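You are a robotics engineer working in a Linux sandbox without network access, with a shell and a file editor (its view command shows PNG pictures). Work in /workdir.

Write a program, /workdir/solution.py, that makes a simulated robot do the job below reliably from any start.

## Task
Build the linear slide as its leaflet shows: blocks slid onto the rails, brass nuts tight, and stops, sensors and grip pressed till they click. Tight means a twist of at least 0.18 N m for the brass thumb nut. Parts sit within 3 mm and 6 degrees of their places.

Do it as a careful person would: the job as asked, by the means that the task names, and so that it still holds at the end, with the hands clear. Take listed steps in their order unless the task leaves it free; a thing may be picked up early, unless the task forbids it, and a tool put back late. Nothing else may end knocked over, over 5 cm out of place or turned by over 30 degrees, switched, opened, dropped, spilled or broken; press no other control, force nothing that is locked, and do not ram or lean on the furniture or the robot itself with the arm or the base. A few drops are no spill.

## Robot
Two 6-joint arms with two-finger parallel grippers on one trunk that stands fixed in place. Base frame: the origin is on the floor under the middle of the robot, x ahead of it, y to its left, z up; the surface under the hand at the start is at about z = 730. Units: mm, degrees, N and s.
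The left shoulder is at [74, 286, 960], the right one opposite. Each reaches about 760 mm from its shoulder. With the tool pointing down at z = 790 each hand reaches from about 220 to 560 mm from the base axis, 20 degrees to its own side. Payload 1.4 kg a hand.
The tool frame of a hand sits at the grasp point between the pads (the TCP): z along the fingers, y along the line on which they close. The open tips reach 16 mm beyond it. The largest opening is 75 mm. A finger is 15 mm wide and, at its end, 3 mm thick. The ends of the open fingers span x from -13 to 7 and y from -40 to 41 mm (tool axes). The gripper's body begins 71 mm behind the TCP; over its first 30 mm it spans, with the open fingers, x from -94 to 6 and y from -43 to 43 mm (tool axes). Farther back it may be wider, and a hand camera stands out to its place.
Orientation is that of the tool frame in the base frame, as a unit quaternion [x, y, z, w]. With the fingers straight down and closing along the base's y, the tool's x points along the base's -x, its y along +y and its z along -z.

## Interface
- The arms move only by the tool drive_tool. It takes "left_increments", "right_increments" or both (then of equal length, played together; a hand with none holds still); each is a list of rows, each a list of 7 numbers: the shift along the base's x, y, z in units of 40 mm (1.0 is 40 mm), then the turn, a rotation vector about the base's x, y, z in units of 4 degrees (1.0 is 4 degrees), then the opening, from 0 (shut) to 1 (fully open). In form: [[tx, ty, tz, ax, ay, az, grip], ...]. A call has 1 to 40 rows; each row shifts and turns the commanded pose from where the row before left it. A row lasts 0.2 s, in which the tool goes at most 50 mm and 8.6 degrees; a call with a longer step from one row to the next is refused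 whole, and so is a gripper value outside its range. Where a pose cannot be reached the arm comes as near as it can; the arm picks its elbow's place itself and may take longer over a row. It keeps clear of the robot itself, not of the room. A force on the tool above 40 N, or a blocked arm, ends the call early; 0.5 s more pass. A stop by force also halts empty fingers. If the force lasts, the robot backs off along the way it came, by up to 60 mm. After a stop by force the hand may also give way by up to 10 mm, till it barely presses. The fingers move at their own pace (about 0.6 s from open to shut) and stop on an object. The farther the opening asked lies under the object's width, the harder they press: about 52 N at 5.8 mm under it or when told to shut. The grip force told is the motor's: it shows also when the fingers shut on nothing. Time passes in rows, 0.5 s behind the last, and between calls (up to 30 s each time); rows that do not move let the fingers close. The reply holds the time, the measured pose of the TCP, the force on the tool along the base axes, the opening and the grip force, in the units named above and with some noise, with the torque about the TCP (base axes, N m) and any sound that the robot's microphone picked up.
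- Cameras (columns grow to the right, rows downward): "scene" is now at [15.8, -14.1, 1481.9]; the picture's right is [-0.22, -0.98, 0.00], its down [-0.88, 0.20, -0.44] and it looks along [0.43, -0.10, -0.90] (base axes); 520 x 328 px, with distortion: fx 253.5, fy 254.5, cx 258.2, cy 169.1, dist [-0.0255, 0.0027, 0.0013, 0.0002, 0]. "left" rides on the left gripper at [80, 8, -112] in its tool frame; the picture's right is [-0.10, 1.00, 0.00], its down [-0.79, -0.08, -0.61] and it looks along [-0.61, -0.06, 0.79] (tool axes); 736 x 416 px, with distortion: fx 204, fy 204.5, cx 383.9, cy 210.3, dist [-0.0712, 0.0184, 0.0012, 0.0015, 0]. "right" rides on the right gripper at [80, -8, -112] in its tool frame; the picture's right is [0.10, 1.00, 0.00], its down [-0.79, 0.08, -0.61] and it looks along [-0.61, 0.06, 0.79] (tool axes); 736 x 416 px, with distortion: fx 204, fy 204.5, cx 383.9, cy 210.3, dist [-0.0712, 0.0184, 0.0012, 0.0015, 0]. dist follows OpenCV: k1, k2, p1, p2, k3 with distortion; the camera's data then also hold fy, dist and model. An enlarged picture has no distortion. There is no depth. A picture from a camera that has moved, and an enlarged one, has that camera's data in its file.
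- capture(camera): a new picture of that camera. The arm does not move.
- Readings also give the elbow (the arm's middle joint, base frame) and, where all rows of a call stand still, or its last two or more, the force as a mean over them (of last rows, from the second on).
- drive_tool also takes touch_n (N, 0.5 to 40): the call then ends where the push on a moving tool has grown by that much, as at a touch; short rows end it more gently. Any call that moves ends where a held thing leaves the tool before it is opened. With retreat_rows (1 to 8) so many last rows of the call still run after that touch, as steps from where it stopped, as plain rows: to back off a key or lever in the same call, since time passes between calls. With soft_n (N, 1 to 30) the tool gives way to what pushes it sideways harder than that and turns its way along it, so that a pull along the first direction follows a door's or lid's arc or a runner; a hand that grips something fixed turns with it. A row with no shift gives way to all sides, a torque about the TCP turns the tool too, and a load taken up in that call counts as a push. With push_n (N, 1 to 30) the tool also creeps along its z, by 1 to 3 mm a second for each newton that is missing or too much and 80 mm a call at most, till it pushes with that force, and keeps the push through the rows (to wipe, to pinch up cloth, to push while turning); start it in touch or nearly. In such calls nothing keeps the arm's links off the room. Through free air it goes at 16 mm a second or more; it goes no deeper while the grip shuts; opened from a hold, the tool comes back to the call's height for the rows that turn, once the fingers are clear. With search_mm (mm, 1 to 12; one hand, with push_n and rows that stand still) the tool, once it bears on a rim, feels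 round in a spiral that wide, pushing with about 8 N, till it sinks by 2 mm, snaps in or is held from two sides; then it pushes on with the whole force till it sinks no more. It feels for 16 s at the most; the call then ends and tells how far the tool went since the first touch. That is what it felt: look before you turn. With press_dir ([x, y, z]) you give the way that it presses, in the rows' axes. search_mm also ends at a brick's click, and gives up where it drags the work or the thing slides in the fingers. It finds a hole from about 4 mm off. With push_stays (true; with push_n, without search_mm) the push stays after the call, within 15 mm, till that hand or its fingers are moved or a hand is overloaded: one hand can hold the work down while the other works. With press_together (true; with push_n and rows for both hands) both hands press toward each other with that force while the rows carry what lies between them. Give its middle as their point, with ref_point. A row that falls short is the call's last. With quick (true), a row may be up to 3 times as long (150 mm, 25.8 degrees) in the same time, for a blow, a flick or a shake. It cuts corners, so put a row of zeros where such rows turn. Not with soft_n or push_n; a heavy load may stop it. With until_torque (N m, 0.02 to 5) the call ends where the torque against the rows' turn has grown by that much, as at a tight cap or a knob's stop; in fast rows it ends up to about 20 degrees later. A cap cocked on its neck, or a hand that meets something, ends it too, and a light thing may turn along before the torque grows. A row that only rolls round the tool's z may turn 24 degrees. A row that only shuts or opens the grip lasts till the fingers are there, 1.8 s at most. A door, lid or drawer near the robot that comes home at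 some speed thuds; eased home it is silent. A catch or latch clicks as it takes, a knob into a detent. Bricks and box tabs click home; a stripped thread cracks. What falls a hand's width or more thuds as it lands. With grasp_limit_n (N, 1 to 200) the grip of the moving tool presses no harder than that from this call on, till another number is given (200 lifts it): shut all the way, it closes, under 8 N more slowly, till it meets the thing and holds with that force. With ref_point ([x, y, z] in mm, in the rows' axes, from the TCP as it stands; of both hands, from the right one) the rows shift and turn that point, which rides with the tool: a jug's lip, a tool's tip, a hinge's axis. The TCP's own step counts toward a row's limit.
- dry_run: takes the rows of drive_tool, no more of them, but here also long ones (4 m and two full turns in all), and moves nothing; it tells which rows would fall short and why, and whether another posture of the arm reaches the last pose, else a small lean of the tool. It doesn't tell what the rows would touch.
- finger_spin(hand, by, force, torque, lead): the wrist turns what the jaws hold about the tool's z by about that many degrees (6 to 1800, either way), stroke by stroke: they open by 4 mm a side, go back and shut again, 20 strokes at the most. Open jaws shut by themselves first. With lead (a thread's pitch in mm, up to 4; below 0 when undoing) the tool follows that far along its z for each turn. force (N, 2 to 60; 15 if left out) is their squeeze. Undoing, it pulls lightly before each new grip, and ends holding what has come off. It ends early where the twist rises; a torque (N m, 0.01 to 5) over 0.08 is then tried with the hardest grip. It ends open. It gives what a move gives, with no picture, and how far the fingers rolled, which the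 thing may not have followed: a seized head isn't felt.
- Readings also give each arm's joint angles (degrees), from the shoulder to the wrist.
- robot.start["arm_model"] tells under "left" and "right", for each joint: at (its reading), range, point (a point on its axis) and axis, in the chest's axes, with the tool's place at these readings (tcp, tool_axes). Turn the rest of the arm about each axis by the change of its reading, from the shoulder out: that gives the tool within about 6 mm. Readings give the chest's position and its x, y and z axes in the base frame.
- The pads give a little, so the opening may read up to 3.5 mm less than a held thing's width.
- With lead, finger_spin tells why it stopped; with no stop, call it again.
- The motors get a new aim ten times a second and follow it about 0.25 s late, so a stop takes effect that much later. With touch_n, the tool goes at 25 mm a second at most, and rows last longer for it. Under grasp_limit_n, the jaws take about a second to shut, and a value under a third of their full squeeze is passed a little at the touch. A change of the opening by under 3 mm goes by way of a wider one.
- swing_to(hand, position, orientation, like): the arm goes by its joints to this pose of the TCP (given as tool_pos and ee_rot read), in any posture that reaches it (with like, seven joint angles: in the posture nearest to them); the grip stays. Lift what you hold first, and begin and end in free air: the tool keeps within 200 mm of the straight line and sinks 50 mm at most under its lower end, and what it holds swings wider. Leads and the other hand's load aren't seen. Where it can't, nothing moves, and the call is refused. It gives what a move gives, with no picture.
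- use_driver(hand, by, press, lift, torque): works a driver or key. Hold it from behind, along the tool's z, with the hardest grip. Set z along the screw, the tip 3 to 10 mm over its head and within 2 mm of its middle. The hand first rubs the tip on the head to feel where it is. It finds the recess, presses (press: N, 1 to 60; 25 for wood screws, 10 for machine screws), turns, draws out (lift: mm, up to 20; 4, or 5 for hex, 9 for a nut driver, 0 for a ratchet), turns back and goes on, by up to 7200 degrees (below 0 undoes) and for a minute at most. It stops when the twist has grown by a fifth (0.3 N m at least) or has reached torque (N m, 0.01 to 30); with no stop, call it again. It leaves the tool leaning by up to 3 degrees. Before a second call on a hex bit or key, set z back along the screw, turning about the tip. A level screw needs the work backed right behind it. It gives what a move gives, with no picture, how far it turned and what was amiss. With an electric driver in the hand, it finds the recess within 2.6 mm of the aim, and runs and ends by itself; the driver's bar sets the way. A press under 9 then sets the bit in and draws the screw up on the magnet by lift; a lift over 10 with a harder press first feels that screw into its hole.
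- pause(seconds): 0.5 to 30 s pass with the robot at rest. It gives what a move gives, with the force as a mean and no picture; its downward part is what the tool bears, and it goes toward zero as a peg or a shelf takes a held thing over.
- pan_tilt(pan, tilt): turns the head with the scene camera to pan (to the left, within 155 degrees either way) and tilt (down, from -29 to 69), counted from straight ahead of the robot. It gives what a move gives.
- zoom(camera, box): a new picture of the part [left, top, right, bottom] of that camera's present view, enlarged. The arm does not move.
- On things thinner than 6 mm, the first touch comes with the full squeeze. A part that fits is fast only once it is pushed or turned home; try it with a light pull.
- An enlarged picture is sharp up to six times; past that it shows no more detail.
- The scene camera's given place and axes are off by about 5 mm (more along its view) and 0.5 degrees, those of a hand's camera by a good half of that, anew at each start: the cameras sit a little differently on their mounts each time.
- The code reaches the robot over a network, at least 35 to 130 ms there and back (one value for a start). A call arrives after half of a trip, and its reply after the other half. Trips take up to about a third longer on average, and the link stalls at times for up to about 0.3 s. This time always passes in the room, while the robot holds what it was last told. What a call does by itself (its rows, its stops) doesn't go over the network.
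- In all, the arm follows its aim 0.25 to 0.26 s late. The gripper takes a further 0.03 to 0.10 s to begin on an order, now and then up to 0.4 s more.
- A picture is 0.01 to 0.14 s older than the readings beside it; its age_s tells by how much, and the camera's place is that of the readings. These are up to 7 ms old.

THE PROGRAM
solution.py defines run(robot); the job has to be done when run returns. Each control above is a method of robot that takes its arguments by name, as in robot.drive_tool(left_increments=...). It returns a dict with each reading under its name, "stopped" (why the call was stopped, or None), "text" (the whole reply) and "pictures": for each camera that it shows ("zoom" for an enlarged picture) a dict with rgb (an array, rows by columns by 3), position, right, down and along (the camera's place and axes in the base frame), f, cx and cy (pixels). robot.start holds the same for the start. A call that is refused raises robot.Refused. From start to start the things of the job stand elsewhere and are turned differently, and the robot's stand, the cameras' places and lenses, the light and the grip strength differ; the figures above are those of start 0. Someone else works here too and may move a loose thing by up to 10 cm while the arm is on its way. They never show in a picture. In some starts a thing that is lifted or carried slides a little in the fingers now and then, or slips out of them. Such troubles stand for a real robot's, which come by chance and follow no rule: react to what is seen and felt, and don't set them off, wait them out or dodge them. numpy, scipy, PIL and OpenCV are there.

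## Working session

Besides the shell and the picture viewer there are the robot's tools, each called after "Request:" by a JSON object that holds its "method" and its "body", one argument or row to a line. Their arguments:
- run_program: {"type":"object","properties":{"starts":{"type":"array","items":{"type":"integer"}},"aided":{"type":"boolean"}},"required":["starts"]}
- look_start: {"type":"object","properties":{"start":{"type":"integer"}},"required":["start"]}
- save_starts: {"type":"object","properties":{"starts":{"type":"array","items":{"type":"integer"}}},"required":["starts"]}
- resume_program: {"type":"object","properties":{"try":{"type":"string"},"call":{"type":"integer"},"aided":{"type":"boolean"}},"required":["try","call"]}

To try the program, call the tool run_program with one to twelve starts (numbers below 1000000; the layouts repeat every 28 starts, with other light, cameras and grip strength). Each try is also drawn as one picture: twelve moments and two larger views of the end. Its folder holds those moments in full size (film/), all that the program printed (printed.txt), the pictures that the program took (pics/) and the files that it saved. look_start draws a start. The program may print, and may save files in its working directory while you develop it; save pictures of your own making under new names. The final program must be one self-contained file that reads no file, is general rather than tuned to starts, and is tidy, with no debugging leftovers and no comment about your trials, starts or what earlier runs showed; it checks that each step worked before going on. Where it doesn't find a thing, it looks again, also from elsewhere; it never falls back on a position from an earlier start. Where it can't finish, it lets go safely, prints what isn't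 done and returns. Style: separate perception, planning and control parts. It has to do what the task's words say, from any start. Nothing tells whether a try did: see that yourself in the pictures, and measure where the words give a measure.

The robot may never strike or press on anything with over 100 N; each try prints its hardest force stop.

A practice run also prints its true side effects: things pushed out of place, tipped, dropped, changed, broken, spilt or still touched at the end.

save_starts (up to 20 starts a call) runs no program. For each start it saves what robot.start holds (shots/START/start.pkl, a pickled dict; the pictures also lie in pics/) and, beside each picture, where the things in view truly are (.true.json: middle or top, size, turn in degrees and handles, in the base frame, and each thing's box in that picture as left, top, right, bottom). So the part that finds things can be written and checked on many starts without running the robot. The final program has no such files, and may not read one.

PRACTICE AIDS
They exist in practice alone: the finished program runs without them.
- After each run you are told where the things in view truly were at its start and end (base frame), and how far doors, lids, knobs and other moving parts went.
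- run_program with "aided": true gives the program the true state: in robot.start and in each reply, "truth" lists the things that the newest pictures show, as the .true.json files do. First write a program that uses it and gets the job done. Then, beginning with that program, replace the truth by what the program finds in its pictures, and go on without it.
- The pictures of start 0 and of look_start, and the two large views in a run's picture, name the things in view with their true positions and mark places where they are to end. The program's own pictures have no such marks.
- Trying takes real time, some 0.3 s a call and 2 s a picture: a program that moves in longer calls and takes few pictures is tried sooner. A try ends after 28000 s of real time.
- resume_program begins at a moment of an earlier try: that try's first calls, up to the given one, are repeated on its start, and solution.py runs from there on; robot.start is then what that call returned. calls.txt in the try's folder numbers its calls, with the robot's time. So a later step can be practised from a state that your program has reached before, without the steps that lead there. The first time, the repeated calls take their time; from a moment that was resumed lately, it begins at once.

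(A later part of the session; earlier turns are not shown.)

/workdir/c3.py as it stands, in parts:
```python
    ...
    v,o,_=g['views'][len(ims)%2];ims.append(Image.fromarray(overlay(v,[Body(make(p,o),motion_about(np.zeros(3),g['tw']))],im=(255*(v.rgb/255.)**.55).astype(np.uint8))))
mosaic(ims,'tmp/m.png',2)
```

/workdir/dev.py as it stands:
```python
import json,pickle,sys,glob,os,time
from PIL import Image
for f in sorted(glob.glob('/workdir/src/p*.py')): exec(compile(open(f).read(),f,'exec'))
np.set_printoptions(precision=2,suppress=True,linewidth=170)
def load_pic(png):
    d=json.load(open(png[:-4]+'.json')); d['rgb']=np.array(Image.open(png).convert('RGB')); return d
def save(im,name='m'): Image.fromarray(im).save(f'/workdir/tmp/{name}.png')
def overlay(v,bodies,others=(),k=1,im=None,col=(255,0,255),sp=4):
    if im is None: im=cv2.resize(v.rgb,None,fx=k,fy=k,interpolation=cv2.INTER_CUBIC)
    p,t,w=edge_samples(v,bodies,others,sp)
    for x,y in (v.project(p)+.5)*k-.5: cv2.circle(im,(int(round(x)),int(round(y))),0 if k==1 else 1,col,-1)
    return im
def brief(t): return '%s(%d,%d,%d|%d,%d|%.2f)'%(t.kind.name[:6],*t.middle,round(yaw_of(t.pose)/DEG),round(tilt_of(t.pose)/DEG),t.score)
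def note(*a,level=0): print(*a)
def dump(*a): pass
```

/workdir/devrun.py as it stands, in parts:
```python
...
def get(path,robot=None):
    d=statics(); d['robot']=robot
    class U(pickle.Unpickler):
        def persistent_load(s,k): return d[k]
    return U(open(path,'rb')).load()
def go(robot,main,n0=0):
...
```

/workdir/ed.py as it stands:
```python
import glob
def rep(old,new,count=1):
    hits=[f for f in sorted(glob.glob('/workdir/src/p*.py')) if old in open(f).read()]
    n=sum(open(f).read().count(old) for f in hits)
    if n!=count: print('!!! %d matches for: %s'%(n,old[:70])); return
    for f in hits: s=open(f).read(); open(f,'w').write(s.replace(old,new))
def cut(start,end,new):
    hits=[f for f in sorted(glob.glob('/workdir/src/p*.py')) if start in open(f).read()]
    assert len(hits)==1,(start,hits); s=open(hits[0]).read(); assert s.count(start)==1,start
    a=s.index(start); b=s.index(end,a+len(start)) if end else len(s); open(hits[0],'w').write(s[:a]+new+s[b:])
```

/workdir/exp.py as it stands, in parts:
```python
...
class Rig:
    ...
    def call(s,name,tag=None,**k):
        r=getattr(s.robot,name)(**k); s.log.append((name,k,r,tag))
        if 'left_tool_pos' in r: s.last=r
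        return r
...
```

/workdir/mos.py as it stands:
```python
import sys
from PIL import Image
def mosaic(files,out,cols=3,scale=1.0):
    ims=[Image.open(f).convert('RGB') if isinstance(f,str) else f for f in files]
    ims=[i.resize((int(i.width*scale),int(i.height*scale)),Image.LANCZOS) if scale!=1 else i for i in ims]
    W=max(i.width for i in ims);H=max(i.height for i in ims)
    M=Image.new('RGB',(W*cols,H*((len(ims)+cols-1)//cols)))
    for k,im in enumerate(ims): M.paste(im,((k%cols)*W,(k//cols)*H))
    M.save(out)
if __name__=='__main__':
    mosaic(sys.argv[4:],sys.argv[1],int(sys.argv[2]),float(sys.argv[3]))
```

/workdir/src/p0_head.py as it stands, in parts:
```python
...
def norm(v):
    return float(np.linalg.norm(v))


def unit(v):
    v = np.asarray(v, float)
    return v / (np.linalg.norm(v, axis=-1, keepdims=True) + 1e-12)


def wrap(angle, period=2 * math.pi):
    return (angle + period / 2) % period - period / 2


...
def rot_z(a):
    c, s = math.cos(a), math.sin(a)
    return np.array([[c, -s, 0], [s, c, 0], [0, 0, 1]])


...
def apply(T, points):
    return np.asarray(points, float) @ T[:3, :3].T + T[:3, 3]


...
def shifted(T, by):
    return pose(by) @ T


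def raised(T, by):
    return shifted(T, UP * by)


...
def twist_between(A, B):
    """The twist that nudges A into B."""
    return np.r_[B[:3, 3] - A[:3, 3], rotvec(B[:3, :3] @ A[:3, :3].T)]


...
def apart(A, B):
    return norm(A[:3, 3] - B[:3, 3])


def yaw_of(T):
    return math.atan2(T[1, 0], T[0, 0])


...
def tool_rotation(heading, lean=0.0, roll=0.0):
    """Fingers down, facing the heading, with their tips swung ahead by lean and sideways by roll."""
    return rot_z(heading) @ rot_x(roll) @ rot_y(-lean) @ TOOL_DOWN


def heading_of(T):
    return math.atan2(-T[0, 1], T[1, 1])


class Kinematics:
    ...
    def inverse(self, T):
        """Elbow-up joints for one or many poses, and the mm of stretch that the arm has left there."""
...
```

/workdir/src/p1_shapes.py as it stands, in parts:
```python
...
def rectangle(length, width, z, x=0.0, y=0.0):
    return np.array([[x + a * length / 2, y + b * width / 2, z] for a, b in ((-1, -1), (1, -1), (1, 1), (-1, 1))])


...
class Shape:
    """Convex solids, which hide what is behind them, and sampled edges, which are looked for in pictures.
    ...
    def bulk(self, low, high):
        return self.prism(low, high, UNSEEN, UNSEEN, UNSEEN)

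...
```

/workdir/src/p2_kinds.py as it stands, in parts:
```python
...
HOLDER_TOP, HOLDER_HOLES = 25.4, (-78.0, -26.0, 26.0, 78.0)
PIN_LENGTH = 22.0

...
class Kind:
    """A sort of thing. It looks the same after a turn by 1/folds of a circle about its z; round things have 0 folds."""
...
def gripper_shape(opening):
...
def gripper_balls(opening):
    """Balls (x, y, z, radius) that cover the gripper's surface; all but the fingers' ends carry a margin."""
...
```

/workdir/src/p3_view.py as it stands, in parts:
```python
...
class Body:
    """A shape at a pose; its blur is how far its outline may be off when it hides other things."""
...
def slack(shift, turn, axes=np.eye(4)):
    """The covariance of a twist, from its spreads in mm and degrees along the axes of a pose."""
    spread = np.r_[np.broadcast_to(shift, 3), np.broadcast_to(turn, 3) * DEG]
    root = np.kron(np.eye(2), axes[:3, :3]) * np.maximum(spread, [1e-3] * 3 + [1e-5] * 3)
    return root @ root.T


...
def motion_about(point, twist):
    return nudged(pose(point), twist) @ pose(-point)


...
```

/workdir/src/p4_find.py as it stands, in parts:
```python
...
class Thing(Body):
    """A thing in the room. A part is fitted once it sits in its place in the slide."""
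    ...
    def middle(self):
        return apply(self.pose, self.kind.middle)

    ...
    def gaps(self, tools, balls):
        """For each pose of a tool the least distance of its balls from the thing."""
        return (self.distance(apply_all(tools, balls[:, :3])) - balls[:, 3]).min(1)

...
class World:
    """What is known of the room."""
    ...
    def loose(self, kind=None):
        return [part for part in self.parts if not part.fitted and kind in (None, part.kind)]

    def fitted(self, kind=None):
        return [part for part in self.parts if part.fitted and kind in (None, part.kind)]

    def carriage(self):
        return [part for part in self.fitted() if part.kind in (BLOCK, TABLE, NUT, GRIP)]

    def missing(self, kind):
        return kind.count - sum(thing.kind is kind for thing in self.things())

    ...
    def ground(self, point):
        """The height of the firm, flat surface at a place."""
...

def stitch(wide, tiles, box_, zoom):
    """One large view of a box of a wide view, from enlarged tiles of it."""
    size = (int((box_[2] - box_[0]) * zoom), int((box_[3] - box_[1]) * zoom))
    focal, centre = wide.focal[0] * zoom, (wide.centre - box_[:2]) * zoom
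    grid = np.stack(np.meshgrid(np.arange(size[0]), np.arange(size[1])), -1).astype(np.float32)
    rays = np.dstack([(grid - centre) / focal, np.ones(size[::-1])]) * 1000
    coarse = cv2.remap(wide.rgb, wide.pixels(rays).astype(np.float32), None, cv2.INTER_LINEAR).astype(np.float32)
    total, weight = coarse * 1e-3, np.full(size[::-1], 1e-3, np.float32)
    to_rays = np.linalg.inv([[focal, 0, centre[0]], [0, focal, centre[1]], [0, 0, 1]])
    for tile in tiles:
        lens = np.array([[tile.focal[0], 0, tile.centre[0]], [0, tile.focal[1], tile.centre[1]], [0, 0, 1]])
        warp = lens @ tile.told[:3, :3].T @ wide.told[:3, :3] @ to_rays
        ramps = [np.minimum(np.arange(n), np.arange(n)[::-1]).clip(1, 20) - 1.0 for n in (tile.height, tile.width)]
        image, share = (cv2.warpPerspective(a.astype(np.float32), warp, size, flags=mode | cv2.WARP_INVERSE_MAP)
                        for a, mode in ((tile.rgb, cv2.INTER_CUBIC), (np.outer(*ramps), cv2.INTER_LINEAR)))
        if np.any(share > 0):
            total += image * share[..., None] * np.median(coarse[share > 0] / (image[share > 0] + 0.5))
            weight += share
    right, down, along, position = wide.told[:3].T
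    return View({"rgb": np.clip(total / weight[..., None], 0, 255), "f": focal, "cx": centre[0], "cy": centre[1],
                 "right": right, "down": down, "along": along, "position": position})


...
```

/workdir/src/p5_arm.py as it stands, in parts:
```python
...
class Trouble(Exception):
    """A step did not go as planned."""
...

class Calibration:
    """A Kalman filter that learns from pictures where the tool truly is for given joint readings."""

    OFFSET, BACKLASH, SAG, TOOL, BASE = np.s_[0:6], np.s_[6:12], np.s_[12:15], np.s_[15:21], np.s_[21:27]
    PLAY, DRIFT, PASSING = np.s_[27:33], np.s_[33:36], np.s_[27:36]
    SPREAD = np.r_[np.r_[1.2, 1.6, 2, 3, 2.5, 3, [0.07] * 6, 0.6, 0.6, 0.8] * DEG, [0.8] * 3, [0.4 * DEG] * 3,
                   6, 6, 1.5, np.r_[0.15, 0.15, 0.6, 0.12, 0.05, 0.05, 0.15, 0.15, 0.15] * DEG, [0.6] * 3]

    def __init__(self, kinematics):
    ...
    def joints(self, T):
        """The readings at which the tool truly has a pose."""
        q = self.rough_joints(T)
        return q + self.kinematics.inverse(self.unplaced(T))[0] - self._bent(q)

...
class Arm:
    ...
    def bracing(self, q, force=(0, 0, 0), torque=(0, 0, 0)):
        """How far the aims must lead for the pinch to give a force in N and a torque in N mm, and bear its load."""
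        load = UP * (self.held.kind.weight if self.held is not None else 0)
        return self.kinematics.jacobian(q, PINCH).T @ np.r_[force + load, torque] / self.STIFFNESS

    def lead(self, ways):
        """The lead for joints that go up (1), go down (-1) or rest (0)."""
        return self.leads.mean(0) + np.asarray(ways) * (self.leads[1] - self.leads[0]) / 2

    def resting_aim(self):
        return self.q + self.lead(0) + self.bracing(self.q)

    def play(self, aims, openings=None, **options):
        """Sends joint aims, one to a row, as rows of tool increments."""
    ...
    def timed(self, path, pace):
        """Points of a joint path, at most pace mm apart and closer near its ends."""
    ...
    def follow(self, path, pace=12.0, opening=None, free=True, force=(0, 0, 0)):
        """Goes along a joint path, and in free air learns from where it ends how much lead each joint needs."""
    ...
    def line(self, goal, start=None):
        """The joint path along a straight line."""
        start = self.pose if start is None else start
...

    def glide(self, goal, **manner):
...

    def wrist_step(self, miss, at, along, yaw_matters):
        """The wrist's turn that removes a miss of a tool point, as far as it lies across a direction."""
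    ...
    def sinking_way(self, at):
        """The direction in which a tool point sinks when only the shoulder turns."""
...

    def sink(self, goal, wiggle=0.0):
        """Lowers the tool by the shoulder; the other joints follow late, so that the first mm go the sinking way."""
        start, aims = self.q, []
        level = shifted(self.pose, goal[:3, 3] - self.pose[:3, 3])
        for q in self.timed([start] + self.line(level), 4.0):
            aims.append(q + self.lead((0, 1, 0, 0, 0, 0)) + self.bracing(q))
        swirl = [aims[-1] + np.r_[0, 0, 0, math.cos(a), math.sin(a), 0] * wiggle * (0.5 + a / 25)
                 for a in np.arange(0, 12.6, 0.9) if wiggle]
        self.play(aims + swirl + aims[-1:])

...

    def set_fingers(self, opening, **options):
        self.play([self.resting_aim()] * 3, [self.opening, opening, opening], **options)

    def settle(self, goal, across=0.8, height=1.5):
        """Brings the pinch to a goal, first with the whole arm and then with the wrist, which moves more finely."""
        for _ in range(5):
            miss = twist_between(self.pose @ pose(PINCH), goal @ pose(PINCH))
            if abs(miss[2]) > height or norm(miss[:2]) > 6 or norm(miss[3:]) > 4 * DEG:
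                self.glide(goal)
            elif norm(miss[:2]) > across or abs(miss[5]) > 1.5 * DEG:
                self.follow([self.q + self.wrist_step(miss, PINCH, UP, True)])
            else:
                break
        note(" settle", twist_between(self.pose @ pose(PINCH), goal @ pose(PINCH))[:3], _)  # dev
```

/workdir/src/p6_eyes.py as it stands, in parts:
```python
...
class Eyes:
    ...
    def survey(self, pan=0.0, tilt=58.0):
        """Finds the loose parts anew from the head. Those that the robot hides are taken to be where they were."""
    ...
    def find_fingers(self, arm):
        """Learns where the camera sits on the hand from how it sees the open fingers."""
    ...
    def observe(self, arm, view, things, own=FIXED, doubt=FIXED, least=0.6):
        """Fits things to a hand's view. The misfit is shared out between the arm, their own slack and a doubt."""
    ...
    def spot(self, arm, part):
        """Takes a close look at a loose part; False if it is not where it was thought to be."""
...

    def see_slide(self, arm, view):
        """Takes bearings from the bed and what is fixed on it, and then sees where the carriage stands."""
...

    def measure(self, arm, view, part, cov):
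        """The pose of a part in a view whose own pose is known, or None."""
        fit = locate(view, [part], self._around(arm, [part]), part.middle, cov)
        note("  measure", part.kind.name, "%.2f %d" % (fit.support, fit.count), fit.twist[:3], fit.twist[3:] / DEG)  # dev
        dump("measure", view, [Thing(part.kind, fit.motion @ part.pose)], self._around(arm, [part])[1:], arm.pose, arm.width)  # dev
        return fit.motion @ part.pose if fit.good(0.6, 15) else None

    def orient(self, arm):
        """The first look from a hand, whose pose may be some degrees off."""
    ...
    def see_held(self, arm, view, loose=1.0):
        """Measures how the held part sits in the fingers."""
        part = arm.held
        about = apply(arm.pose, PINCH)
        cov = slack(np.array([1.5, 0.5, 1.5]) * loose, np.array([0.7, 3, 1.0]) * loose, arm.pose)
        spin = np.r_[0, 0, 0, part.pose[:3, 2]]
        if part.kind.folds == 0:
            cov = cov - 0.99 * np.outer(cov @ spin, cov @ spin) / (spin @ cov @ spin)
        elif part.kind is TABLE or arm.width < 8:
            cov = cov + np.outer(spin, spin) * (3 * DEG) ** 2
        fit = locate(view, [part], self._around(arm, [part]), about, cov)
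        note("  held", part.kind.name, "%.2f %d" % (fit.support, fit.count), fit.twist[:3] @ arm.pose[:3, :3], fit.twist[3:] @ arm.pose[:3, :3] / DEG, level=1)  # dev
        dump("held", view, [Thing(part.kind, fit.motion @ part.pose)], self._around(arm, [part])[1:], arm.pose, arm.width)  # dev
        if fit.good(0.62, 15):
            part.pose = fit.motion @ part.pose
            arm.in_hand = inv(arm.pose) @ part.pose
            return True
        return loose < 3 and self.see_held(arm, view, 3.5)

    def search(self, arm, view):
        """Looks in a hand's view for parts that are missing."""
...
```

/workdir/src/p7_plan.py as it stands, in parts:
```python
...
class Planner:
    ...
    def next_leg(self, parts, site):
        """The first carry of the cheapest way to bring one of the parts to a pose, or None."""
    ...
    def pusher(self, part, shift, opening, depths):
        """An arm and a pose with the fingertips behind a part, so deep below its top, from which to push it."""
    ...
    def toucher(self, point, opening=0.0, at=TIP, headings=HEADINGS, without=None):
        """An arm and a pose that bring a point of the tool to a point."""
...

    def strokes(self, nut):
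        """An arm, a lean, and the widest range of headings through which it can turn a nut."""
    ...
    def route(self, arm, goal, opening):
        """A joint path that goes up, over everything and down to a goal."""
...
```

```bash
cd /workdir; export OMP_NUM_THREADS=1; cat > src/p8_skills.py <<'EOF'


# ---------------------------------------------------------------------------------------------------
# Control: handling parts
# ---------------------------------------------------------------------------------------------------

class Hands:
    """The skills of the two arms. One arm works at a time while the other is parked."""

    def __init__(self, robot, world, eyes):
        self.world, self.eyes = world, eyes
        self.arms = [Arm(robot, hand) for hand in HANDS]
        self.planner = Planner(world, self.arms)

    def park(self, arm):
        goal = pose((200, arm.side * 550, 1000), tool_rotation(arm.side * 30 * DEG))
        if apart(arm.pose, goal) > 60:
            arm.follow(self.planner.route(arm, goal, arm.width), pace=45)

    def travel(self, arm, goal, opening=None):
        for other in self.arms:
            if other is not arm:
                self.park(other)
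        arm.follow(self.planner.route(arm, goal, opening or 0), pace=28 if arm.held else 42, opening=opening)

    def lift_off(self, arm, part):
        arm.glide(raised(arm.pose, max(part.top + 12 - apply(arm.pose, TIP)[2], 12)), free=False)

    def pick(self, leg):
        arm, part = leg.arm, leg.part
        part.pose = leg.start
        opening = self.planner.opening(part.pose @ leg.grasp, leg.hold.width, part)
        rise = part.top - apply(part.pose @ leg.grasp, TIP)[2] + 6
        self.travel(arm, raised(part.pose @ leg.grasp, rise + 24), opening)
        for height, across, level in ((rise, 1.8, 4), (0, 1.0, 1.5)):
            if not self.eyes.spot(arm, part) or apart(part.pose, leg.start) > 12:
                raise Misplaced(f"the {part.kind.name} is not where it was seen")
            arm.settle(raised(part.pose @ leg.grasp, height), across, level)
        if self.eyes.spot(arm, part):
            arm.settle(part.pose @ leg.grasp, 1.0, 1.8)
        arm.set_fingers(0)
        note(" closed", arm.width, leg.hold.width)  # dev
        if not max(leg.hold.width - 5, 1.5) < arm.width < leg.hold.width + 2.5:
            arm.set_fingers(opening)
            self.lift_off(arm, part)
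            raise Misplaced(f"the fingers did not close on the {part.kind.name} as they should")
        planned = inv(leg.grasp)
        offset = twist_between(pose(PINCH), inv(arm.pose) @ part.pose @ leg.grasp @ pose(PINCH))
        arm.held, arm.in_hand = part, motion_about(PINCH, offset * (1, 0, 1, 0, 1, 0)) @ planned
        arm.glide(raised(arm.pose, 28), free=False)

    def let_go(self, arm):
        part, arm.held = arm.held, None
        arm.set_fingers(self.planner.opening(arm.pose, arm.width + 1, part))
        self.lift_off(arm, part)

    def offer(self, arm, mouth, bearings, fine=True):
        """Holds the part just over the pose that mouth() gives, so that it will sink right onto it."""
        part = arm.held

        def over(height):
            way = arm.sinking_way(arm.in_hand[:3, 3])
            return shifted(mouth(), way * height / way[2]) @ inv(arm.in_hand)

        def look():
            view = self.eyes.look(arm, mouth()[:3, 3], 90 + part.kind.size * 0.6)
            if not (bearings(arm, view) & self.eyes.see_held(arm, view)):
                view = self.eyes.look(arm)
                bearings(arm, view)
                self.eyes.see_held(arm, view)

        high = raised(mouth() @ inv(arm.in_hand), 20)
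        if apart(arm.pose, high) < 25:
            arm.glide(high, free=False)
        else:
            self.travel(arm, high)
        look()
        arm.glide(over(5))
        if not fine:
            return
        look()
        reach = part.kind.size * 0.3 * bool(part.kind.folds)
        for _ in range(10):
            at = arm.in_hand[:3, 3]
            way, miss = arm.sinking_way(at), twist_between(part.pose, mouth())
            across = norm(miss[:3] - way * miss[2] / way[2])
            note(" offer", miss[:3], miss[3:] / DEG, "across %.2f" % across)  # dev
            if not 1.5 < -miss[2] < 7 or across > 5 or norm(miss[3:5]) * max(part.kind.size, 100) > 4:
                arm.glide(over(4))
            elif across + abs(miss[5]) * reach > 0.55 + reach / 200:
                arm.follow([arm.q + arm.wrist_step(miss, at, way, reach > 0)])
            else:
                break

    def set_down(self, arm, at, fine=False):
        """Puts the held part down on the level ground under a pose."""
        part = arm.held
        at = raised(at, self.world.ground(at[:3, 3]) - apply(at, part.shape.corners)[:, 2].min())
        self.offer(arm, lambda: at, self.eyes.see_slide, fine)
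        arm.sink(part.pose[2, 3] - at[2, 3] + (0.5 if fine else 2))
        note(" down", twist_between(at, part.pose)[:3])  # dev
        self.let_go(arm)
        part.pose = settled(part, self.world)

    def insert(self, arm, seat, depth, bearings):
        """Lowers the held part by depth onto its pins or into its hole; seat() gives the pose in which it ends."""
        part = arm.held
        for _ in range(5):
            self.offer(arm, lambda: raised(seat(), depth), bearings)
            arm.heard = ""
            arm.sink(part.pose[2, 3] - seat()[2, 3])
            for wiggle in (0, 1.5, 3):
                left = part.pose[2, 3] - seat()[2, 3]
                note(" sunk", twist_between(seat(), part.pose)[:3], wiggle)  # dev
                if left < 1.5 or (wiggle and left > depth - 1.5):
                    break
                arm.press(5 + wiggle, wiggle * DEG)
            view = self.eyes.look(arm, part.pose[:3, 3], 90 + part.kind.size * 0.6)
            bearings(arm, view)
            self.eyes.see_held(arm, view)
            miss = twist_between(seat(), part.pose)
            note(" in", miss[:3], miss[3:] / DEG)  # dev
            if miss[2] < max(depth - 5, depth / 2) and norm(miss[:2]) < 3 and norm(miss[3:5]) < 8 * DEG:
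                return
            arm.glide(raised(arm.pose, depth - miss[2] + 10), free=False)
        raise Trouble(f"the {part.kind.name} does not go in")

    def click(self, arm):
        """Presses harder and harder until a click is heard."""
        for force in (10, 16, 22, 28):
            if "click" not in arm.heard:
                arm.press(force)
                note(" pressed", force, "click" in arm.heard, apply(arm.pose, PINCH))  # dev
        return "click" in arm.heard

    def press_home(self, part):
        """Presses on top of a part with the shut fingertips; tells whether it clicked."""
        top = np.r_[part.middle[:2], part.top]
        arm, tool = required(self.planner.toucher(top + 3 * UP, without=part), f"press on the {part.kind.name}")
        self.travel(arm, raised(tool, 18), 0)
        self.eyes.see_slide(arm, self.eyes.look(arm, top, 140))
        arm.settle(tool, 1.5, 2.5)
        arm.heard = ""
        arm.sink(apply(arm.pose, TIP)[2] - top[2])
        clicked = self.click(arm)
        self.lift_off(arm, part)
        return arm, clicked

    def push(self, part, shift, opening, depths, see):
        """Pushes a part along with the fingertips; see(arm) looks where it is."""
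        arm, tool = required(self.planner.pusher(part, shift, opening, depths), f"push the {part.kind.name}")
        behind, goal, way = inv(part.pose) @ tool, part.middle + shift, unit(shift)
        self.travel(arm, raised(tool, part.top + 15 - apply(tool, TIP)[2]), opening)
        see(arm)
        arm.settle(raised(part.pose @ behind, max(depths) + 3), 2, 4)
        arm.settle(part.pose @ behind, 1.5, 1.5)

        def gap():
            steps = np.arange(-160, 40, 0.5)
            tools = np.array([shifted(arm.pose, way * step) for step in steps])
            return steps[np.argmax(part.gaps(tools, gripper_balls(round(arm.width))) < 0)]

        stroke = way * (max(gap(), 0) + (goal - part.middle) @ way)
        arm.glide(shifted(part.pose @ behind, stroke), pace=7, free=False)
        part.pose = shifted(part.pose, -way * min(gap(), 0))
        note(" pushed", goal - part.middle, "tip z", apply(arm.pose, TIP)[2] - part.pose[2, 3])  # dev
        arm.glide(shifted(arm.pose, 10 * UP - 8 * way), free=False)
        self.lift_off(arm, part)
        see(arm)
        return arm

    def slide(self, part, hold, x):
        """Takes a block by its stud or the table by its post and slides it to a place along the rails."""
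        bed = self.world.bed.pose
        headings, opening = yaw_of(bed) + np.array([-90, 90]) * DEG, hold.width + 14
        arm, tool = required(self.planner.toucher(apply(part.pose, hold.centre), opening, PINCH, headings, part),
                             f"reach the {part.kind.name}")
        grasp = inv(part.pose) @ tool

        def left():
            self.eyes.see_runners(arm, self.eyes.look(arm, part.middle, 150))
            note(" slide", x - apply(inv(bed), part.middle)[0])  # dev
            return x - apply(inv(bed), part.middle)[0]

        self.travel(arm, raised(tool, 32), opening)
        for attempt in range(4):
            by = left()
            if abs(by) < 0.6:
                break
            arm.settle(shifted(part.pose @ grasp, bed[:3, 0] * np.clip(by, -3, 3)), 0.7, 3)
            goal = shifted(arm.pose, bed[:3, 0] * (x - apply(inv(bed) @ arm.pose, PINCH)[0]))
            arm.set_fingers(0)
            arm.settle(goal, 0.5, 4, free=False)
            self.world.run_along(part, apply(inv(bed) @ arm.pose, PINCH)[0])
            arm.set_fingers(opening)
        self.lift_off(arm, part)

    def screw(self, nut):
        """Turns a nut down its stud, stroke by stroke, until it is tight."""
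        arm, lean, first, last = required(self.planner.strokes(nut), "turn the nut")
        hold = NUT.holds[0]
        opening = hold.width + 9
        note("strokes", arm.hand, lean / DEG, first / DEG, last / DEG)  # dev

        def arc(start, end):
            centre = apply(nut.pose, hold.centre)
            return [pose(centre, tool_rotation(heading, lean)) @ pose(-PINCH) for heading in np.linspace(start, end, 24)]

        def see():
            view = self.eyes.look(arm, nut.middle, 110)
            self.eyes.see_slide(arm, view)
            seen = self.eyes.measure(arm, view, nut, slack((0.3, 0.3, 2), (1, 1, 0)))
            if seen is not None:
                nut.pose = raised(nut.pose, seen[2, 3] - nut.pose[2, 3])
            return nut.pose[2, 3] - self.world.ground(nut.middle)

        self.travel(arm, raised(arc(first, last)[0], 25), opening)
        see()
        turned = 0
        while turned < 14 * 360 * DEG:
            arm.settle(arc(first, last)[0], 1.2, 2)
            gap = see()
            arm.set_fingers(0, grasp_limit_n=18)
            arm.follow([arm.calibration.joints(T) for T in arc(first, last)], 20, free=False, force=(0, 0, -2))
            turned += first - last
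            lag = arm.kinematics.inverse(arm.command)[0] - arm.q
            note(" stroke", "%.0f gap %.2f" % (turned / DEG, gap), lag / DEG, arm.width, arm.robot.last[arm.hand + "_ft_torque"])  # dev
            arm.set_fingers(opening, grasp_limit_n=200)
            if gap < 0.7 and lag[5] < -2.2 * DEG:
                break
            arm.follow([arm.calibration.joints(T) for T in arc(last, first)], 20)
        self.lift_off(arm, nut)
        return arm
EOF
cat > src/p9_job.py <<'EOF'


# ---------------------------------------------------------------------------------------------------
# The job
# ---------------------------------------------------------------------------------------------------

class Site:
    """The place of a part in the bed's frame, and how far the part is lowered onto what holds it there."""

    def __init__(self, kind, x, y, z, depth):
        self.kind, self.place, self.depth = kind, np.array([x, y, z]), depth
        self.part, self.done = None, False

    def pose(self, world):
        """The place as it is now: those on the carriage move with the blocks."""
        rides = self.kind in (TABLE, NUT, GRIP)
        offset = np.mean([world.along(block) for block in world.fitted(BLOCK)]) if rides else 0
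        return world.bed.pose @ pose(self.place + (offset, 0, 0))


def leaflet():
    """The steps of the leaflet in their order, each with its sites."""
    table = BED_TOP + RIDE + BLOCK_HEIGHT
    return [("rails", [Site(RAIL, 0, b * RAIL_Y, BED_TOP, 11.7) for b in SIGNS]),
            ("blocks", [Site(BLOCK, a * BLOCK_X, b * RAIL_Y, BED_TOP + RIDE, 0) for a, b in CORNERS]),
            ("stops", [Site(STOP, a * STOP_X, b * RAIL_Y, BED_TOP + RAIL_HEIGHT - PIN_LENGTH, PIN_LENGTH)
                       for a, b in CORNERS]),
            ("table", [Site(TABLE, 0, 0, table, 20)]),
            ("nuts", [Site(NUT, a * BLOCK_X, b * RAIL_Y, table + 16, 4) for a, b in CORNERS]),
            ("grip", [Site(GRIP, 0, 0, table + 22, 14)]),
            ("sensors", [Site(BLUE, -50, 73, BED_TOP, 9), Site(YELLOW, 50, 73, BED_TOP, 9)]),
            ("scale bar", [Site(BAR, 0, -73, BED_TOP, 11.5)])]


class Job:
    def __init__(self, robot):
        self.robot, self.world = robot, World()
        self.eyes = Eyes(robot, self.world)
        self.hands = Hands(robot, self.world, self.eyes)
        self.steps = leaflet()

    def take_stock(self):
        """Finds the bed and the parts, and lets each hand take its bearings."""
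        world, eyes, hands = self.world, self.eyes, self.hands
        for arm in hands.arms:
            hands.park(arm)
            eyes.find_fingers(arm)
        for pan, tilt in ((0, 58), (0, 48), (20, 58), (-20, 58)):
            if world.bed is None:
                eyes.survey(pan, tilt)
        required(world.bed, "find the bed")
        for arm in hands.arms:
            for x, y, z, lean in ((280, 230, 900, -15), (330, 150, 920, 0), (380, 200, 880, 15)):
                hands.travel(arm, pose((x, y * arm.side, z), tool_rotation(0, lean * DEG)))
                if eyes.orient(arm):
                    break
            else:
                raise Trouble(f"the {arm.hand} hand's camera does not find the work")
            eyes.search(arm, eyes.look(arm))

    def look_for(self, kind):
        """Looks for missing parts of a kind from the head, and then from both hands along the mat."""
        world, hands = self.world, self.hands
        for arm in hands.arms:
            hands.park(arm)
        self.eyes.survey()
        for (x, y, lean), arm in itertools.product(((280, 230, -15), (280, 40, -15), (420, 330, 20), (400, 60, 10)),
                                                   hands.arms):
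            if world.missing(kind):
                hands.travel(arm, pose((x, y * arm.side, 890), tool_rotation(0, lean * DEG)), FULL_OPENING)
                self.eyes.search(arm, self.eyes.look(arm))

    def look_again(self, arm, part):
        """Forgets a part that is not where it should be, and looks for it."""
        self.world.parts.remove(part)
        arm.glide(raised(arm.pose, 45), pace=25)
        self.eyes.search(arm, self.eyes.look(arm, part.middle, 260))
        if self.world.missing(part.kind):
            self.look_for(part.kind)

    def bring(self, site):
        """Carries a part to its site, or on a leg of its way there."""
        world, hands = self.world, self.hands
        if not world.loose(site.kind):
            self.look_for(site.kind)
        parts = required(world.loose(site.kind), f"find a {site.kind.name}")
        goal = site.pose(world)
        if site.kind is BLOCK:
            goal = world.bed.pose @ pose((math.copysign(ENTRY_X, site.place[0]), site.place[1], BED_TOP))
        leg = hands.planner.next_leg(parts, goal)
        if leg is None:
            self.free_up(max(parts, key=lambda part: part.middle[0]))
            return
        arm, part, turn = leg.arm, leg.part, inv(goal) @ leg.end
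        note("LEG", brief(part), arm.hand, leg.role, "cost %.1f" % leg.cost, "hold", leg.hold.centre, leg.hold.axis, "head %.0f %.0f lean %.0f %.0f" % (*[heading_of(T @ leg.grasp) / DEG for T in (leg.start, leg.end)], *[-math.asin((T @ leg.grasp)[2, 0]) / DEG for T in (leg.start, leg.end)]), leg.end[:3, 3])  # dev
        try:
            hands.pick(leg)
            if leg.role == "holder":
                hole = inv(world.holder.pose) @ leg.end
                hands.insert(arm, lambda: world.holder.pose @ hole, PIN_LENGTH, self.eyes.see_holder)
                hands.let_go(arm)
                part.pose = world.holder.pose @ hole
            elif leg.role == "ground" or site.kind is BLOCK:
                hands.set_down(arm, leg.end, fine=leg.role == "site")
            else:
                hands.insert(arm, lambda: site.pose(world) @ turn, site.depth, self.eyes.see_slide)
            if leg.role == "site":
                self.fasten(arm, part, site)
        except (Misplaced, Slipped) as trouble:
            note("TROUBLE", trouble)  # dev
            arm.held, part.fitted = None, False
            self.look_again(min(hands.arms, key=lambda a: norm(a.pose[:3, 3] - part.middle)), part)
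        except Trouble as trouble:
            note("TROUBLE", trouble)  # dev
            if arm.held is not None:
                hands.set_down(arm, leg.start)
            raise

    def free_up(self, part):
        """Rakes a part that lies too near to the robot to be taken."""
        if part.middle[0] > 250:
            raise Trouble(f"no way to bring the {part.kind.name} to its place")
        way = part.pose[:3, 1] * np.sign(part.pose[0, 1]) if part.kind.size > 100 else np.array([1.0, 0, 0])
        self.hands.push(part, way * 55, 45 if part.kind.size > 100 else 12, (4, 7, 10),
                        lambda arm: self.eyes.spot(arm, part))

    def fasten(self, arm, part, site):
        """Does what a part needs once it has been brought to its site, and checks that it sits there."""
        world, hands = self.world, self.hands
        if part.kind is BLOCK:
            self.slide_on(arm, part, site)
        else:
            needs_click = part.kind in (STOP, GRIP, BLUE, YELLOW) and not hands.click(arm)
            hands.let_go(arm)
            part.pose, part.fitted = site.pose(world), True
            if needs_click:
                arm, clicked = hands.press_home(part)
                note("press_home", clicked)  # dev
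            if part.kind is NUT:
                arm = hands.screw(part)
            view = self.eyes.look(arm, part.middle, 90 + part.kind.size * 0.6)
            part.fitted = False
            self.eyes.see_slide(arm, view)
            seen = self.eyes.measure(arm, view, part, slack(1.5, (1.5, 1.5, 1.5 * bool(part.kind.folds))))
            if seen is None:
                raise Misplaced(f"the {part.kind.name} is not in its place")
        site.part, site.done, part.fitted = part, True, True

    def slide_on(self, arm, block, site):
        """Pushes a block from the end of its rail to its place."""
        world, eyes = self.world, self.eyes

        def see(arm):
            view = eyes.look(arm, block.middle, 150)
            eyes.see_slide(arm, view)
            seen = eyes.measure(arm, view, block, slack((6, 2, 1.5), (0.5, 1, 4), world.bed.pose))
            if seen is None or abs(apply(inv(world.bed.pose), seen[:3, 3])[1] - site.place[1]) > 3.5:
                raise Misplaced("the block is not in line with its rail")
            block.pose = seen
            note(" block", (inv(world.bed.pose) @ seen)[:3, 3], wrap(yaw_of(inv(world.bed.pose) @ seen), math.pi) / DEG)  # dev

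        see(arm)
        for _ in range(3):
            by = site.place[0] - world.along(block)
            if abs(by) < 15:
                block.pose = shifted(site.pose(world), -by * world.bed.pose[:3, 0])
                return
            self.hands.push(block, world.bed.pose[:3, 0] * by, 0, (5.5,), see)
        raise Misplaced("the block does not run onto its rail")

    def line_up_blocks(self, sites):
        for site in sites:
            self.hands.slide(site.part, BLOCK.holds[2], site.place[0])

    def build(self):
        if self.world.bed is None:
            self.take_stock()
        bed = self.world.bed.pose
        for name, sites in self.steps:
            for site in sorted(sites, key=lambda site: -apply(bed, site.place) @ (1, 0.01, 0)):
                for _ in range(12):
                    if not site.done:
                        dump("state", self)  # dev
                        note("SITE", site.kind.name, site.place)  # dev
                        self.bring(site)
                required(site.done, f"fit the {site.kind.name}")
            if name == "blocks" and not self.world.fitted(STOP):
                self.line_up_blocks(sites)


def run(robot):
    job = Job(robot)
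    try:
        job.build()
    except (Trouble, robot.Refused) as trouble:
        print("Stopped:", trouble)
EOF
cat > e3.py <<'EOF'
from ed import *
rep('''class Calibration:''','''class Misplaced(Trouble):
    """A part is not where it should be."""


def required(result, task):
    if not result:
        raise Trouble(f"could not {task}")
    return result


class Calibration:''')
cut('    def sink(self, goal','    def set_fingers','''    def sink(self, depth):
        """Lowers the tool by the shoulder; the other joints follow late, so that the first mm go the sinking way."""
        path = self.timed([self.q] + self.line(raised(self.pose, -depth - min(depth / 4, 3.5))), 4.0)
        aims = [q + self.lead((0, 1, 0, 0, 0, 0)) + self.bracing(q) for q in path]
        self.play(aims + aims[-1:])

    def press(self, force, wiggle=0.0):
        """Builds up a downward force, holds it while the wrist may wiggle, and takes it off again."""
        rest = self.resting_aim()
        full = self.q + self.lead((0, 1, 0, 0, 0, 0)) + self.bracing(self.q, -UP * force)
        ramp = [rest + share * (full - rest) for share in np.linspace(0, 1, int(force / 5) + 3)[1:]]
        swirl = [full + np.r_[0, 0, 0, math.cos(a), math.sin(a), 0] * wiggle for a in np.arange(0, 12.6, 1.05) if wiggle]
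        self.play(ramp + swirl + [full] * 2)
        note("  force", force, self.robot.last[self.hand + "_contact_force"], (full - self.q) / DEG, apply(self.pose, PINCH))  # dev
        self.play([(full + self.resting_aim()) / 2, self.resting_aim()])

''')
rep('def settle(self, goal, across=0.8, height=1.5):','def settle(self, goal, across, height, free=True):')
rep('''                self.glide(goal)
''','''                self.glide(goal, free=free)
''')
rep('self.wrist_step(miss, PINCH, UP, True)])','self.wrist_step(miss, PINCH, UP, True)], free=free)')
rep('PIN_LENGTH = 22.0','PIN_LENGTH, RIDE, ENTRY_X = 22.0, 2.0, 134.0')
rep('''    def missing(self, kind):''','''    def along(self, part):
        """A part's place along the bed."""
        return apply(inv(self.bed.pose), part.middle)[0]

    def run_along(self, part, x):
        """Notes that a block, or the table with its carriage, has been slid to a place along the bed."""
        by = self.bed.pose[:3, 0] * (x - self.along(part))
        for moved in self.carriage() if part.kind is TABLE else [part]:
            moved.pose = shifted(moved.pose, by)

    def missing(self, kind):''')
rep('''def stitch(wide''','''def settled(part, world):
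    """The resting pose into which a part that was let go will have tipped."""
    up, rests = part.pose[2, :3], []
    for rest in part.kind.rests:
        spins = [math.atan2(up[1], up[0]) - math.atan2(rest[2, 1], rest[2, 0])] if not part.kind.folds else (0, math.pi)
        rests += [rot_z(spin) @ rest[2, :3] for spin in spins]
    below = part.pose[:3, :3] @ max(rests, key=lambda rest: rest @ up)
    at = turned(part.pose, unit(np.cross(below, UP)) * math.acos(min(below[2], 1)), part.middle)
    return raised(at, world.ground(part.middle) - apply(at, part.shape.corners)[:, 2].min())


def stitch(wide''')
rep('''    def measure(self, arm, view, part, cov):''','''    def see_runners(self, arm, view):
        """As see_slide, and also sees where each block stands while no table joins them."""
        world, seen = self.world, self.see_slide(arm, view)
        for block in world.fitted(BLOCK) if seen and not world.fitted(TABLE) else ():
            at = self.measure(arm, view, block, slack((3, 0.1, 0.1), 0.1, world.bed.pose))
            if at is not None:
                world.run_along(block, apply(inv(world.bed.pose), at[:3, 3])[0])
        return seen

    def see_holder(self, arm, view):
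        return self.observe(arm, view, [self.world.holder], slack((3, 3, 0.15), (0.1, 0.1, 1)))

    def measure(self, arm, view, part, cov):''')
rep('''fit.twist[3:] @ arm.pose[:3, :3] / DEG, level=1)''','''fit.twist[3:] @ arm.pose[:3, :3] / DEG)''')
EOF
python3 e3.py
cat > c4.py <<'EOF'
from dev import *
import dev
dev.note=lambda *a,level=0:None
W=pickle.load(open('tmp/worlds.pkl','rb'));KN={k.name:k for k in(BED,HOLDER,*PART_KINDS)}
class F: start=pickle.load(open('runs/011_start0/log.pkl','rb'))[0]
def mk(i):
    j=Job(F());w=j.world;w.outline=W[i][0]
    for n,T,l in W[i][1]:
        if n=='leaflet': w.leaflet=Thing(Kind("leaflet",1,None,1,Shape().bulk(rectangle(l,10,0,y=2),rectangle(l,10,290,y=95)),[box(l,200,0,90,y=100),box(l,180,90,290,y=110)]),T)
        elif n=='bed': w.bed=Thing(BED,T)
        elif n=='holder': w.holder=Thing(HOLDER,T)
        else: w.parts.append(Thing(KN[n],T))
    return j
def sim(j):
    w=j.world;P=j.hands.planner;out=[];tm=0
    for name,sites in j.steps:
        for s in sorted(sites,key=lambda s:-apply(w.bed.pose,s.place)@(1,.01,0)):
            txt=s.kind.name[:3]+':'
            for k in range(5):
                goal=s.pose(w)
                if s.kind is BLOCK: goal=w.bed.pose@pose((math.copysign(ENTRY_X,s.place[0]),s.place[1],BED_TOP))
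                t=time.time();leg=P.next_leg(w.loose(s.kind),goal);tm=max(tm,time.time()-t)
                if leg is None:
                    p=max(w.loose(s.kind),key=lambda p:p.middle[0]);txt+='NONE'+brief(p)
                    if p.middle[0]<250:
                        way=p.pose[:3,1]*np.sign(p.pose[0,1]) if p.kind.size>100 else np.array([1.,0,0]);r=P.pusher(p,way*55,45 if p.kind.size>100 else 12,(4,7,10))
                        txt+=str(r and (round(heading_of(r[1])/DEG),round(-math.asin(r[1][2,0])/DEG),apply(r[1],TIP).round()))
                    break
                p=leg.part;p.pose=leg.end if leg.role!='ground' else settled(Thing(p.kind,leg.end),w)
                txt+='%s%s%.0f/%.0f'%(leg.arm.hand[0],'' if leg.role=='site' else leg.role[0].upper(),leg.cost,-math.asin((leg.end@leg.grasp)[2,0])/DEG)
                if leg.role=='site': break
            if s.kind is BLOCK:
                p.pose=goal;t=time.time();r=P.pusher(p,s.pose(w)[:3,3]*(1,1,0)-goal[:3,3]*(1,1,0),0,(5.5,));tm=max(tm,time.time()-t);txt+='[%s]'%(r and '%s%.0f/%.0f'%(r[0].hand[0],heading_of(r[1])/DEG,-math.asin(r[1][2,0])/DEG))
            p.pose=s.pose(w);p.fitted=True
            if s.kind is NUT: r=P.strokes(p);txt+='[%s]'%(r and '%s%.0f/%.0f'%(r[0].hand[0],(r[2]-r[3])/DEG,r[1]/DEG))
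            out.append(txt)
    return ' '.join(out),round(tm,1)
if __name__=='__main__':
    for i in map(int,sys.argv[1:]): print(i,*sim(mk(i)))
EOF
time python3 c4.py 0 1 3 6
```

```text
0 rai:r1/15 rai:l9/40 blo:r2/30[l-0/5] blo:r1/10[r-0/5] blo:r1/15[l-0/5] blo:r4/-20[r-0/5] sto:l0/10 sto:r0/10 sto:r3/-15 sto:NONEstop(210,-242,741|26,90|1.00)(0, -15, array([ 177., -242.,  743.])) tab:l0/10 nut:r0/10[l200/15] nut:r2/-0[r210/5] nut:r3/-20[r190/20] nut:r4/-20[r200/10] gri:l0/10 blu:l1/10 yel:lG10/-25r1/15 sca:l3/5 1.1
1 rai:r1/15 rai:NONErail(182,204,736|87,0|1.00)(-3, -15, array([162., 205., 740.])) blo:r3/40[l-0/5] blo:r1/10[r-0/5] blo:r2/25[l-0/5] blo:r4/-20[r-0/5] sto:r1/25 sto:r0/10 sto:r0/15 sto:r1/-5 tab:l0/10 nut:l0/10[l200/15] nut:r0/10[l200/15] nut:r0/10[r200/10] nut:r4/-20[r190/20] gri:lG14/45r5/65 blu:l1/15 yel:r5/50 sca:l3/5 0.7
3 rai:l2/25 rai:l1/10 blo:l6/45[l0/15] blo:r4/30[r30/25] blo:rG8/30l1/10[l0/5] blo:r8/50[r0/15] sto:l3/40 sto:r1/25 sto:r2/40 sto:r0/15 tab:l2/30 nut:l1/20[l140/30] nut:l1/25[l120/35] nut:l1/25[l190/20] nut:r3/40[l200/15] gri:lG14/50r5/65 blu:l2/20 yel:NONEyellow(310,406,742|129,0|1.00) sca:l3/5 2.2
6 rai:l7/50 rai:l1/15 blo:l4/20[l0/25] blo:r5/30[None] blo:rG6/15l1/10[l0/5] blo:r2/20[r15/25] sto:l3/40 sto:r2/35 sto:r4/45 sto:r4/50 tab:l1/30 nut:l1/25[l100/35] nut:l1/30[l90/40] nut:l0/15[l160/35] nut:l1/20[l140/30] gri:l3/40 blu:NONEblue s(438,366,742|88,0|1.00) yel:NONEyellow(373,359,742|151,0|1.00) sca:l3/5 1.9
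real	0m25.650s
user	0m25.488s
sys	0m0.152s
```

```bash
cd /workdir; export OMP_NUM_THREADS=1; sed -i 's/if s.kind is NUT: r=P.strokes(p);/if s.kind is NUT: p.pose=raised(p.pose,-8);r=P.strokes(p);/' c4.py; python3 c4.py 3 6 7 | sed 's/.*gri/gri/'; cat > solution.py <<'EOF'
import sys; sys.path.insert(0,'/workdir')
import dev,devrun,os
def run(robot):
    f='/workdir/tmp/resume.txt'
    if robot.start['time']>0 and os.path.exists(f):
        p=open(f).read().strip(); devrun.go(robot,lambda r:devrun.get(p,r).build(),int(p[-8:-4]))
    else: devrun.go(robot,dev.run)
EOF
cp solution.py sol_dev.py
cat > show.py <<'EOF'
"""show.py run_dir call... : overlays of the fits at these calls"""
from dev import *
import devrun
from mos import mosaic
def pics(d):
    return {int(os.path.basename(p).split('_')[0]):p for p in glob.glob(d+'/pics/*.png')}
def load(d,f):
    a=devrun.get(f); n=int(os.path.basename(f)[:4]); a[0].rgb=np.array(Image.open(pics(d)[n]).convert('RGB')); return a
if __name__=='__main__':
    d=glob.glob('runs/'+sys.argv[1])[0]; ims=[]
    for n in map(int,sys.argv[2:]):
        im=np.array(Image.open(pics(d)[n]).convert('RGB')); im=(255*(im/255.)**.7).astype(np.uint8)
        for f in glob.glob(d+'/v/%04d_*.pkl'%n):
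            a=load(d,f)
            if len(a)>2: overlay(a[0],a[1],a[2]+[Body(gripper_shape(round(a[4])),a[3])],im=im,col=(0,255,255) if 'held' in f else (255,255,0) if 'meas' in f else (255,0,255))
        cv2.putText(im,str(n),(5,18),0,.6,(255,255,255),2); ims.append(Image.fromarray(im))
    mosaic(ims,'tmp/m.png',2 if len(ims)>1 else 1)
EOF
```

```text
gri:lG14/50r5/65 blu:l1/20 yel:l4/30 sca:l3/-0 2.2
gri:l3/40 blu:l4/30 yel:l9/35 sca:l3/10 1.9
gri:lG14/50r5/65 yel:l1/10 blu:l2/25 sca:lG8/10r3/20 2.2
```

Request:
{"method": "run_program", "body": {
  "starts": [2]
}}

```text
start 2: the program ran to its end; ended at 160 s after 129 calls; force stops 0; side effects: none; picture: runs/013_start2/film.png
truly, at the start (base frame, mm): slide bed middle [455.0, -22.0, 742.0], turned -90.0 degrees; slide rail middle [299.0, 40.0, 737.0], turned -86.0 degrees; slide rail middle [254.0, 23.0, 737.0], turned -94.0 degrees; runner block middle [582.0, -175.0, 751.0], turned 94.0 degrees; runner block middle [534.0, -275.0, 751.0], turned -10.0 degrees; runner block middle [651.0, -352.0, 751.0], turned 141.0 degrees; runner block middle [446.0, -349.0, 751.0], turned -95.0 degrees; slide table middle [477.0, 258.0, 748.0], turned -175.0 degrees; white scale bar middle [346.0, 261.0, 737.0], turned -88.0 degrees; brass thumb nut middle [233.0, -147.0, 737.0], turned -141.0 degrees; red end stop middle [606.0, -112.0, 749.0], turned -149.0 degrees; brass thumb nut middle [433.0, -288.0, 737.0], turned -101.0 degrees; red end stop middle [305.0, -167.0, 749.0], turned 138.0 degrees; brass thumb nut middle [316.0, -353.0, 737.0], turned -174.0 degrees; red end stop middle [283.0, -230.0, 749.0], turned -145.0 degrees; brass thumb nut middle [525.0, -378.0, 737.0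], turned -163.0 degrees
truly, at the end (base frame, mm): slide bed middle [455.0, -22.0, 742.0], turned -90.0 degrees; slide rail middle [307.0, 31.0, 737.0], turned -86.0 degrees; slide rail middle [491.0, -22.0, 751.0], turned -90.0 degrees; runner block middle [582.0, -175.0, 751.0], turned 94.0 degrees; runner block middle [534.0, -275.0, 751.0], turned -10.0 degrees; runner block middle [651.0, -352.0, 751.0], turned 141.0 degrees; runner block middle [446.0, -349.0, 751.0], turned -95.0 degrees; slide table middle [477.0, 258.0, 748.0], turned -175.0 degrees; white scale bar middle [346.0, 261.0, 737.0], turned -88.0 degrees; brass thumb nut middle [233.0, -147.0, 737.0], turned -141.0 degrees; red end stop middle [606.0, -112.0, 749.0], turned -149.0 degrees; brass thumb nut middle [433.0, -288.0, 737.0], turned -101.0 degrees; red end stop middle [305.0, -167.0, 749.0], turned 138.0 degrees; brass thumb nut middle [316.0, -353.0, 737.0], turned -174.0 degrees; red end stop middle [283.0, -230.0, 749.0], turned -145.0 degrees; brass thumb nut middle [525.0, -378.0, 737.0], turned -163.0 degrees
Stopped: the rail does not go in
calls 129 sim 160 real 116
```

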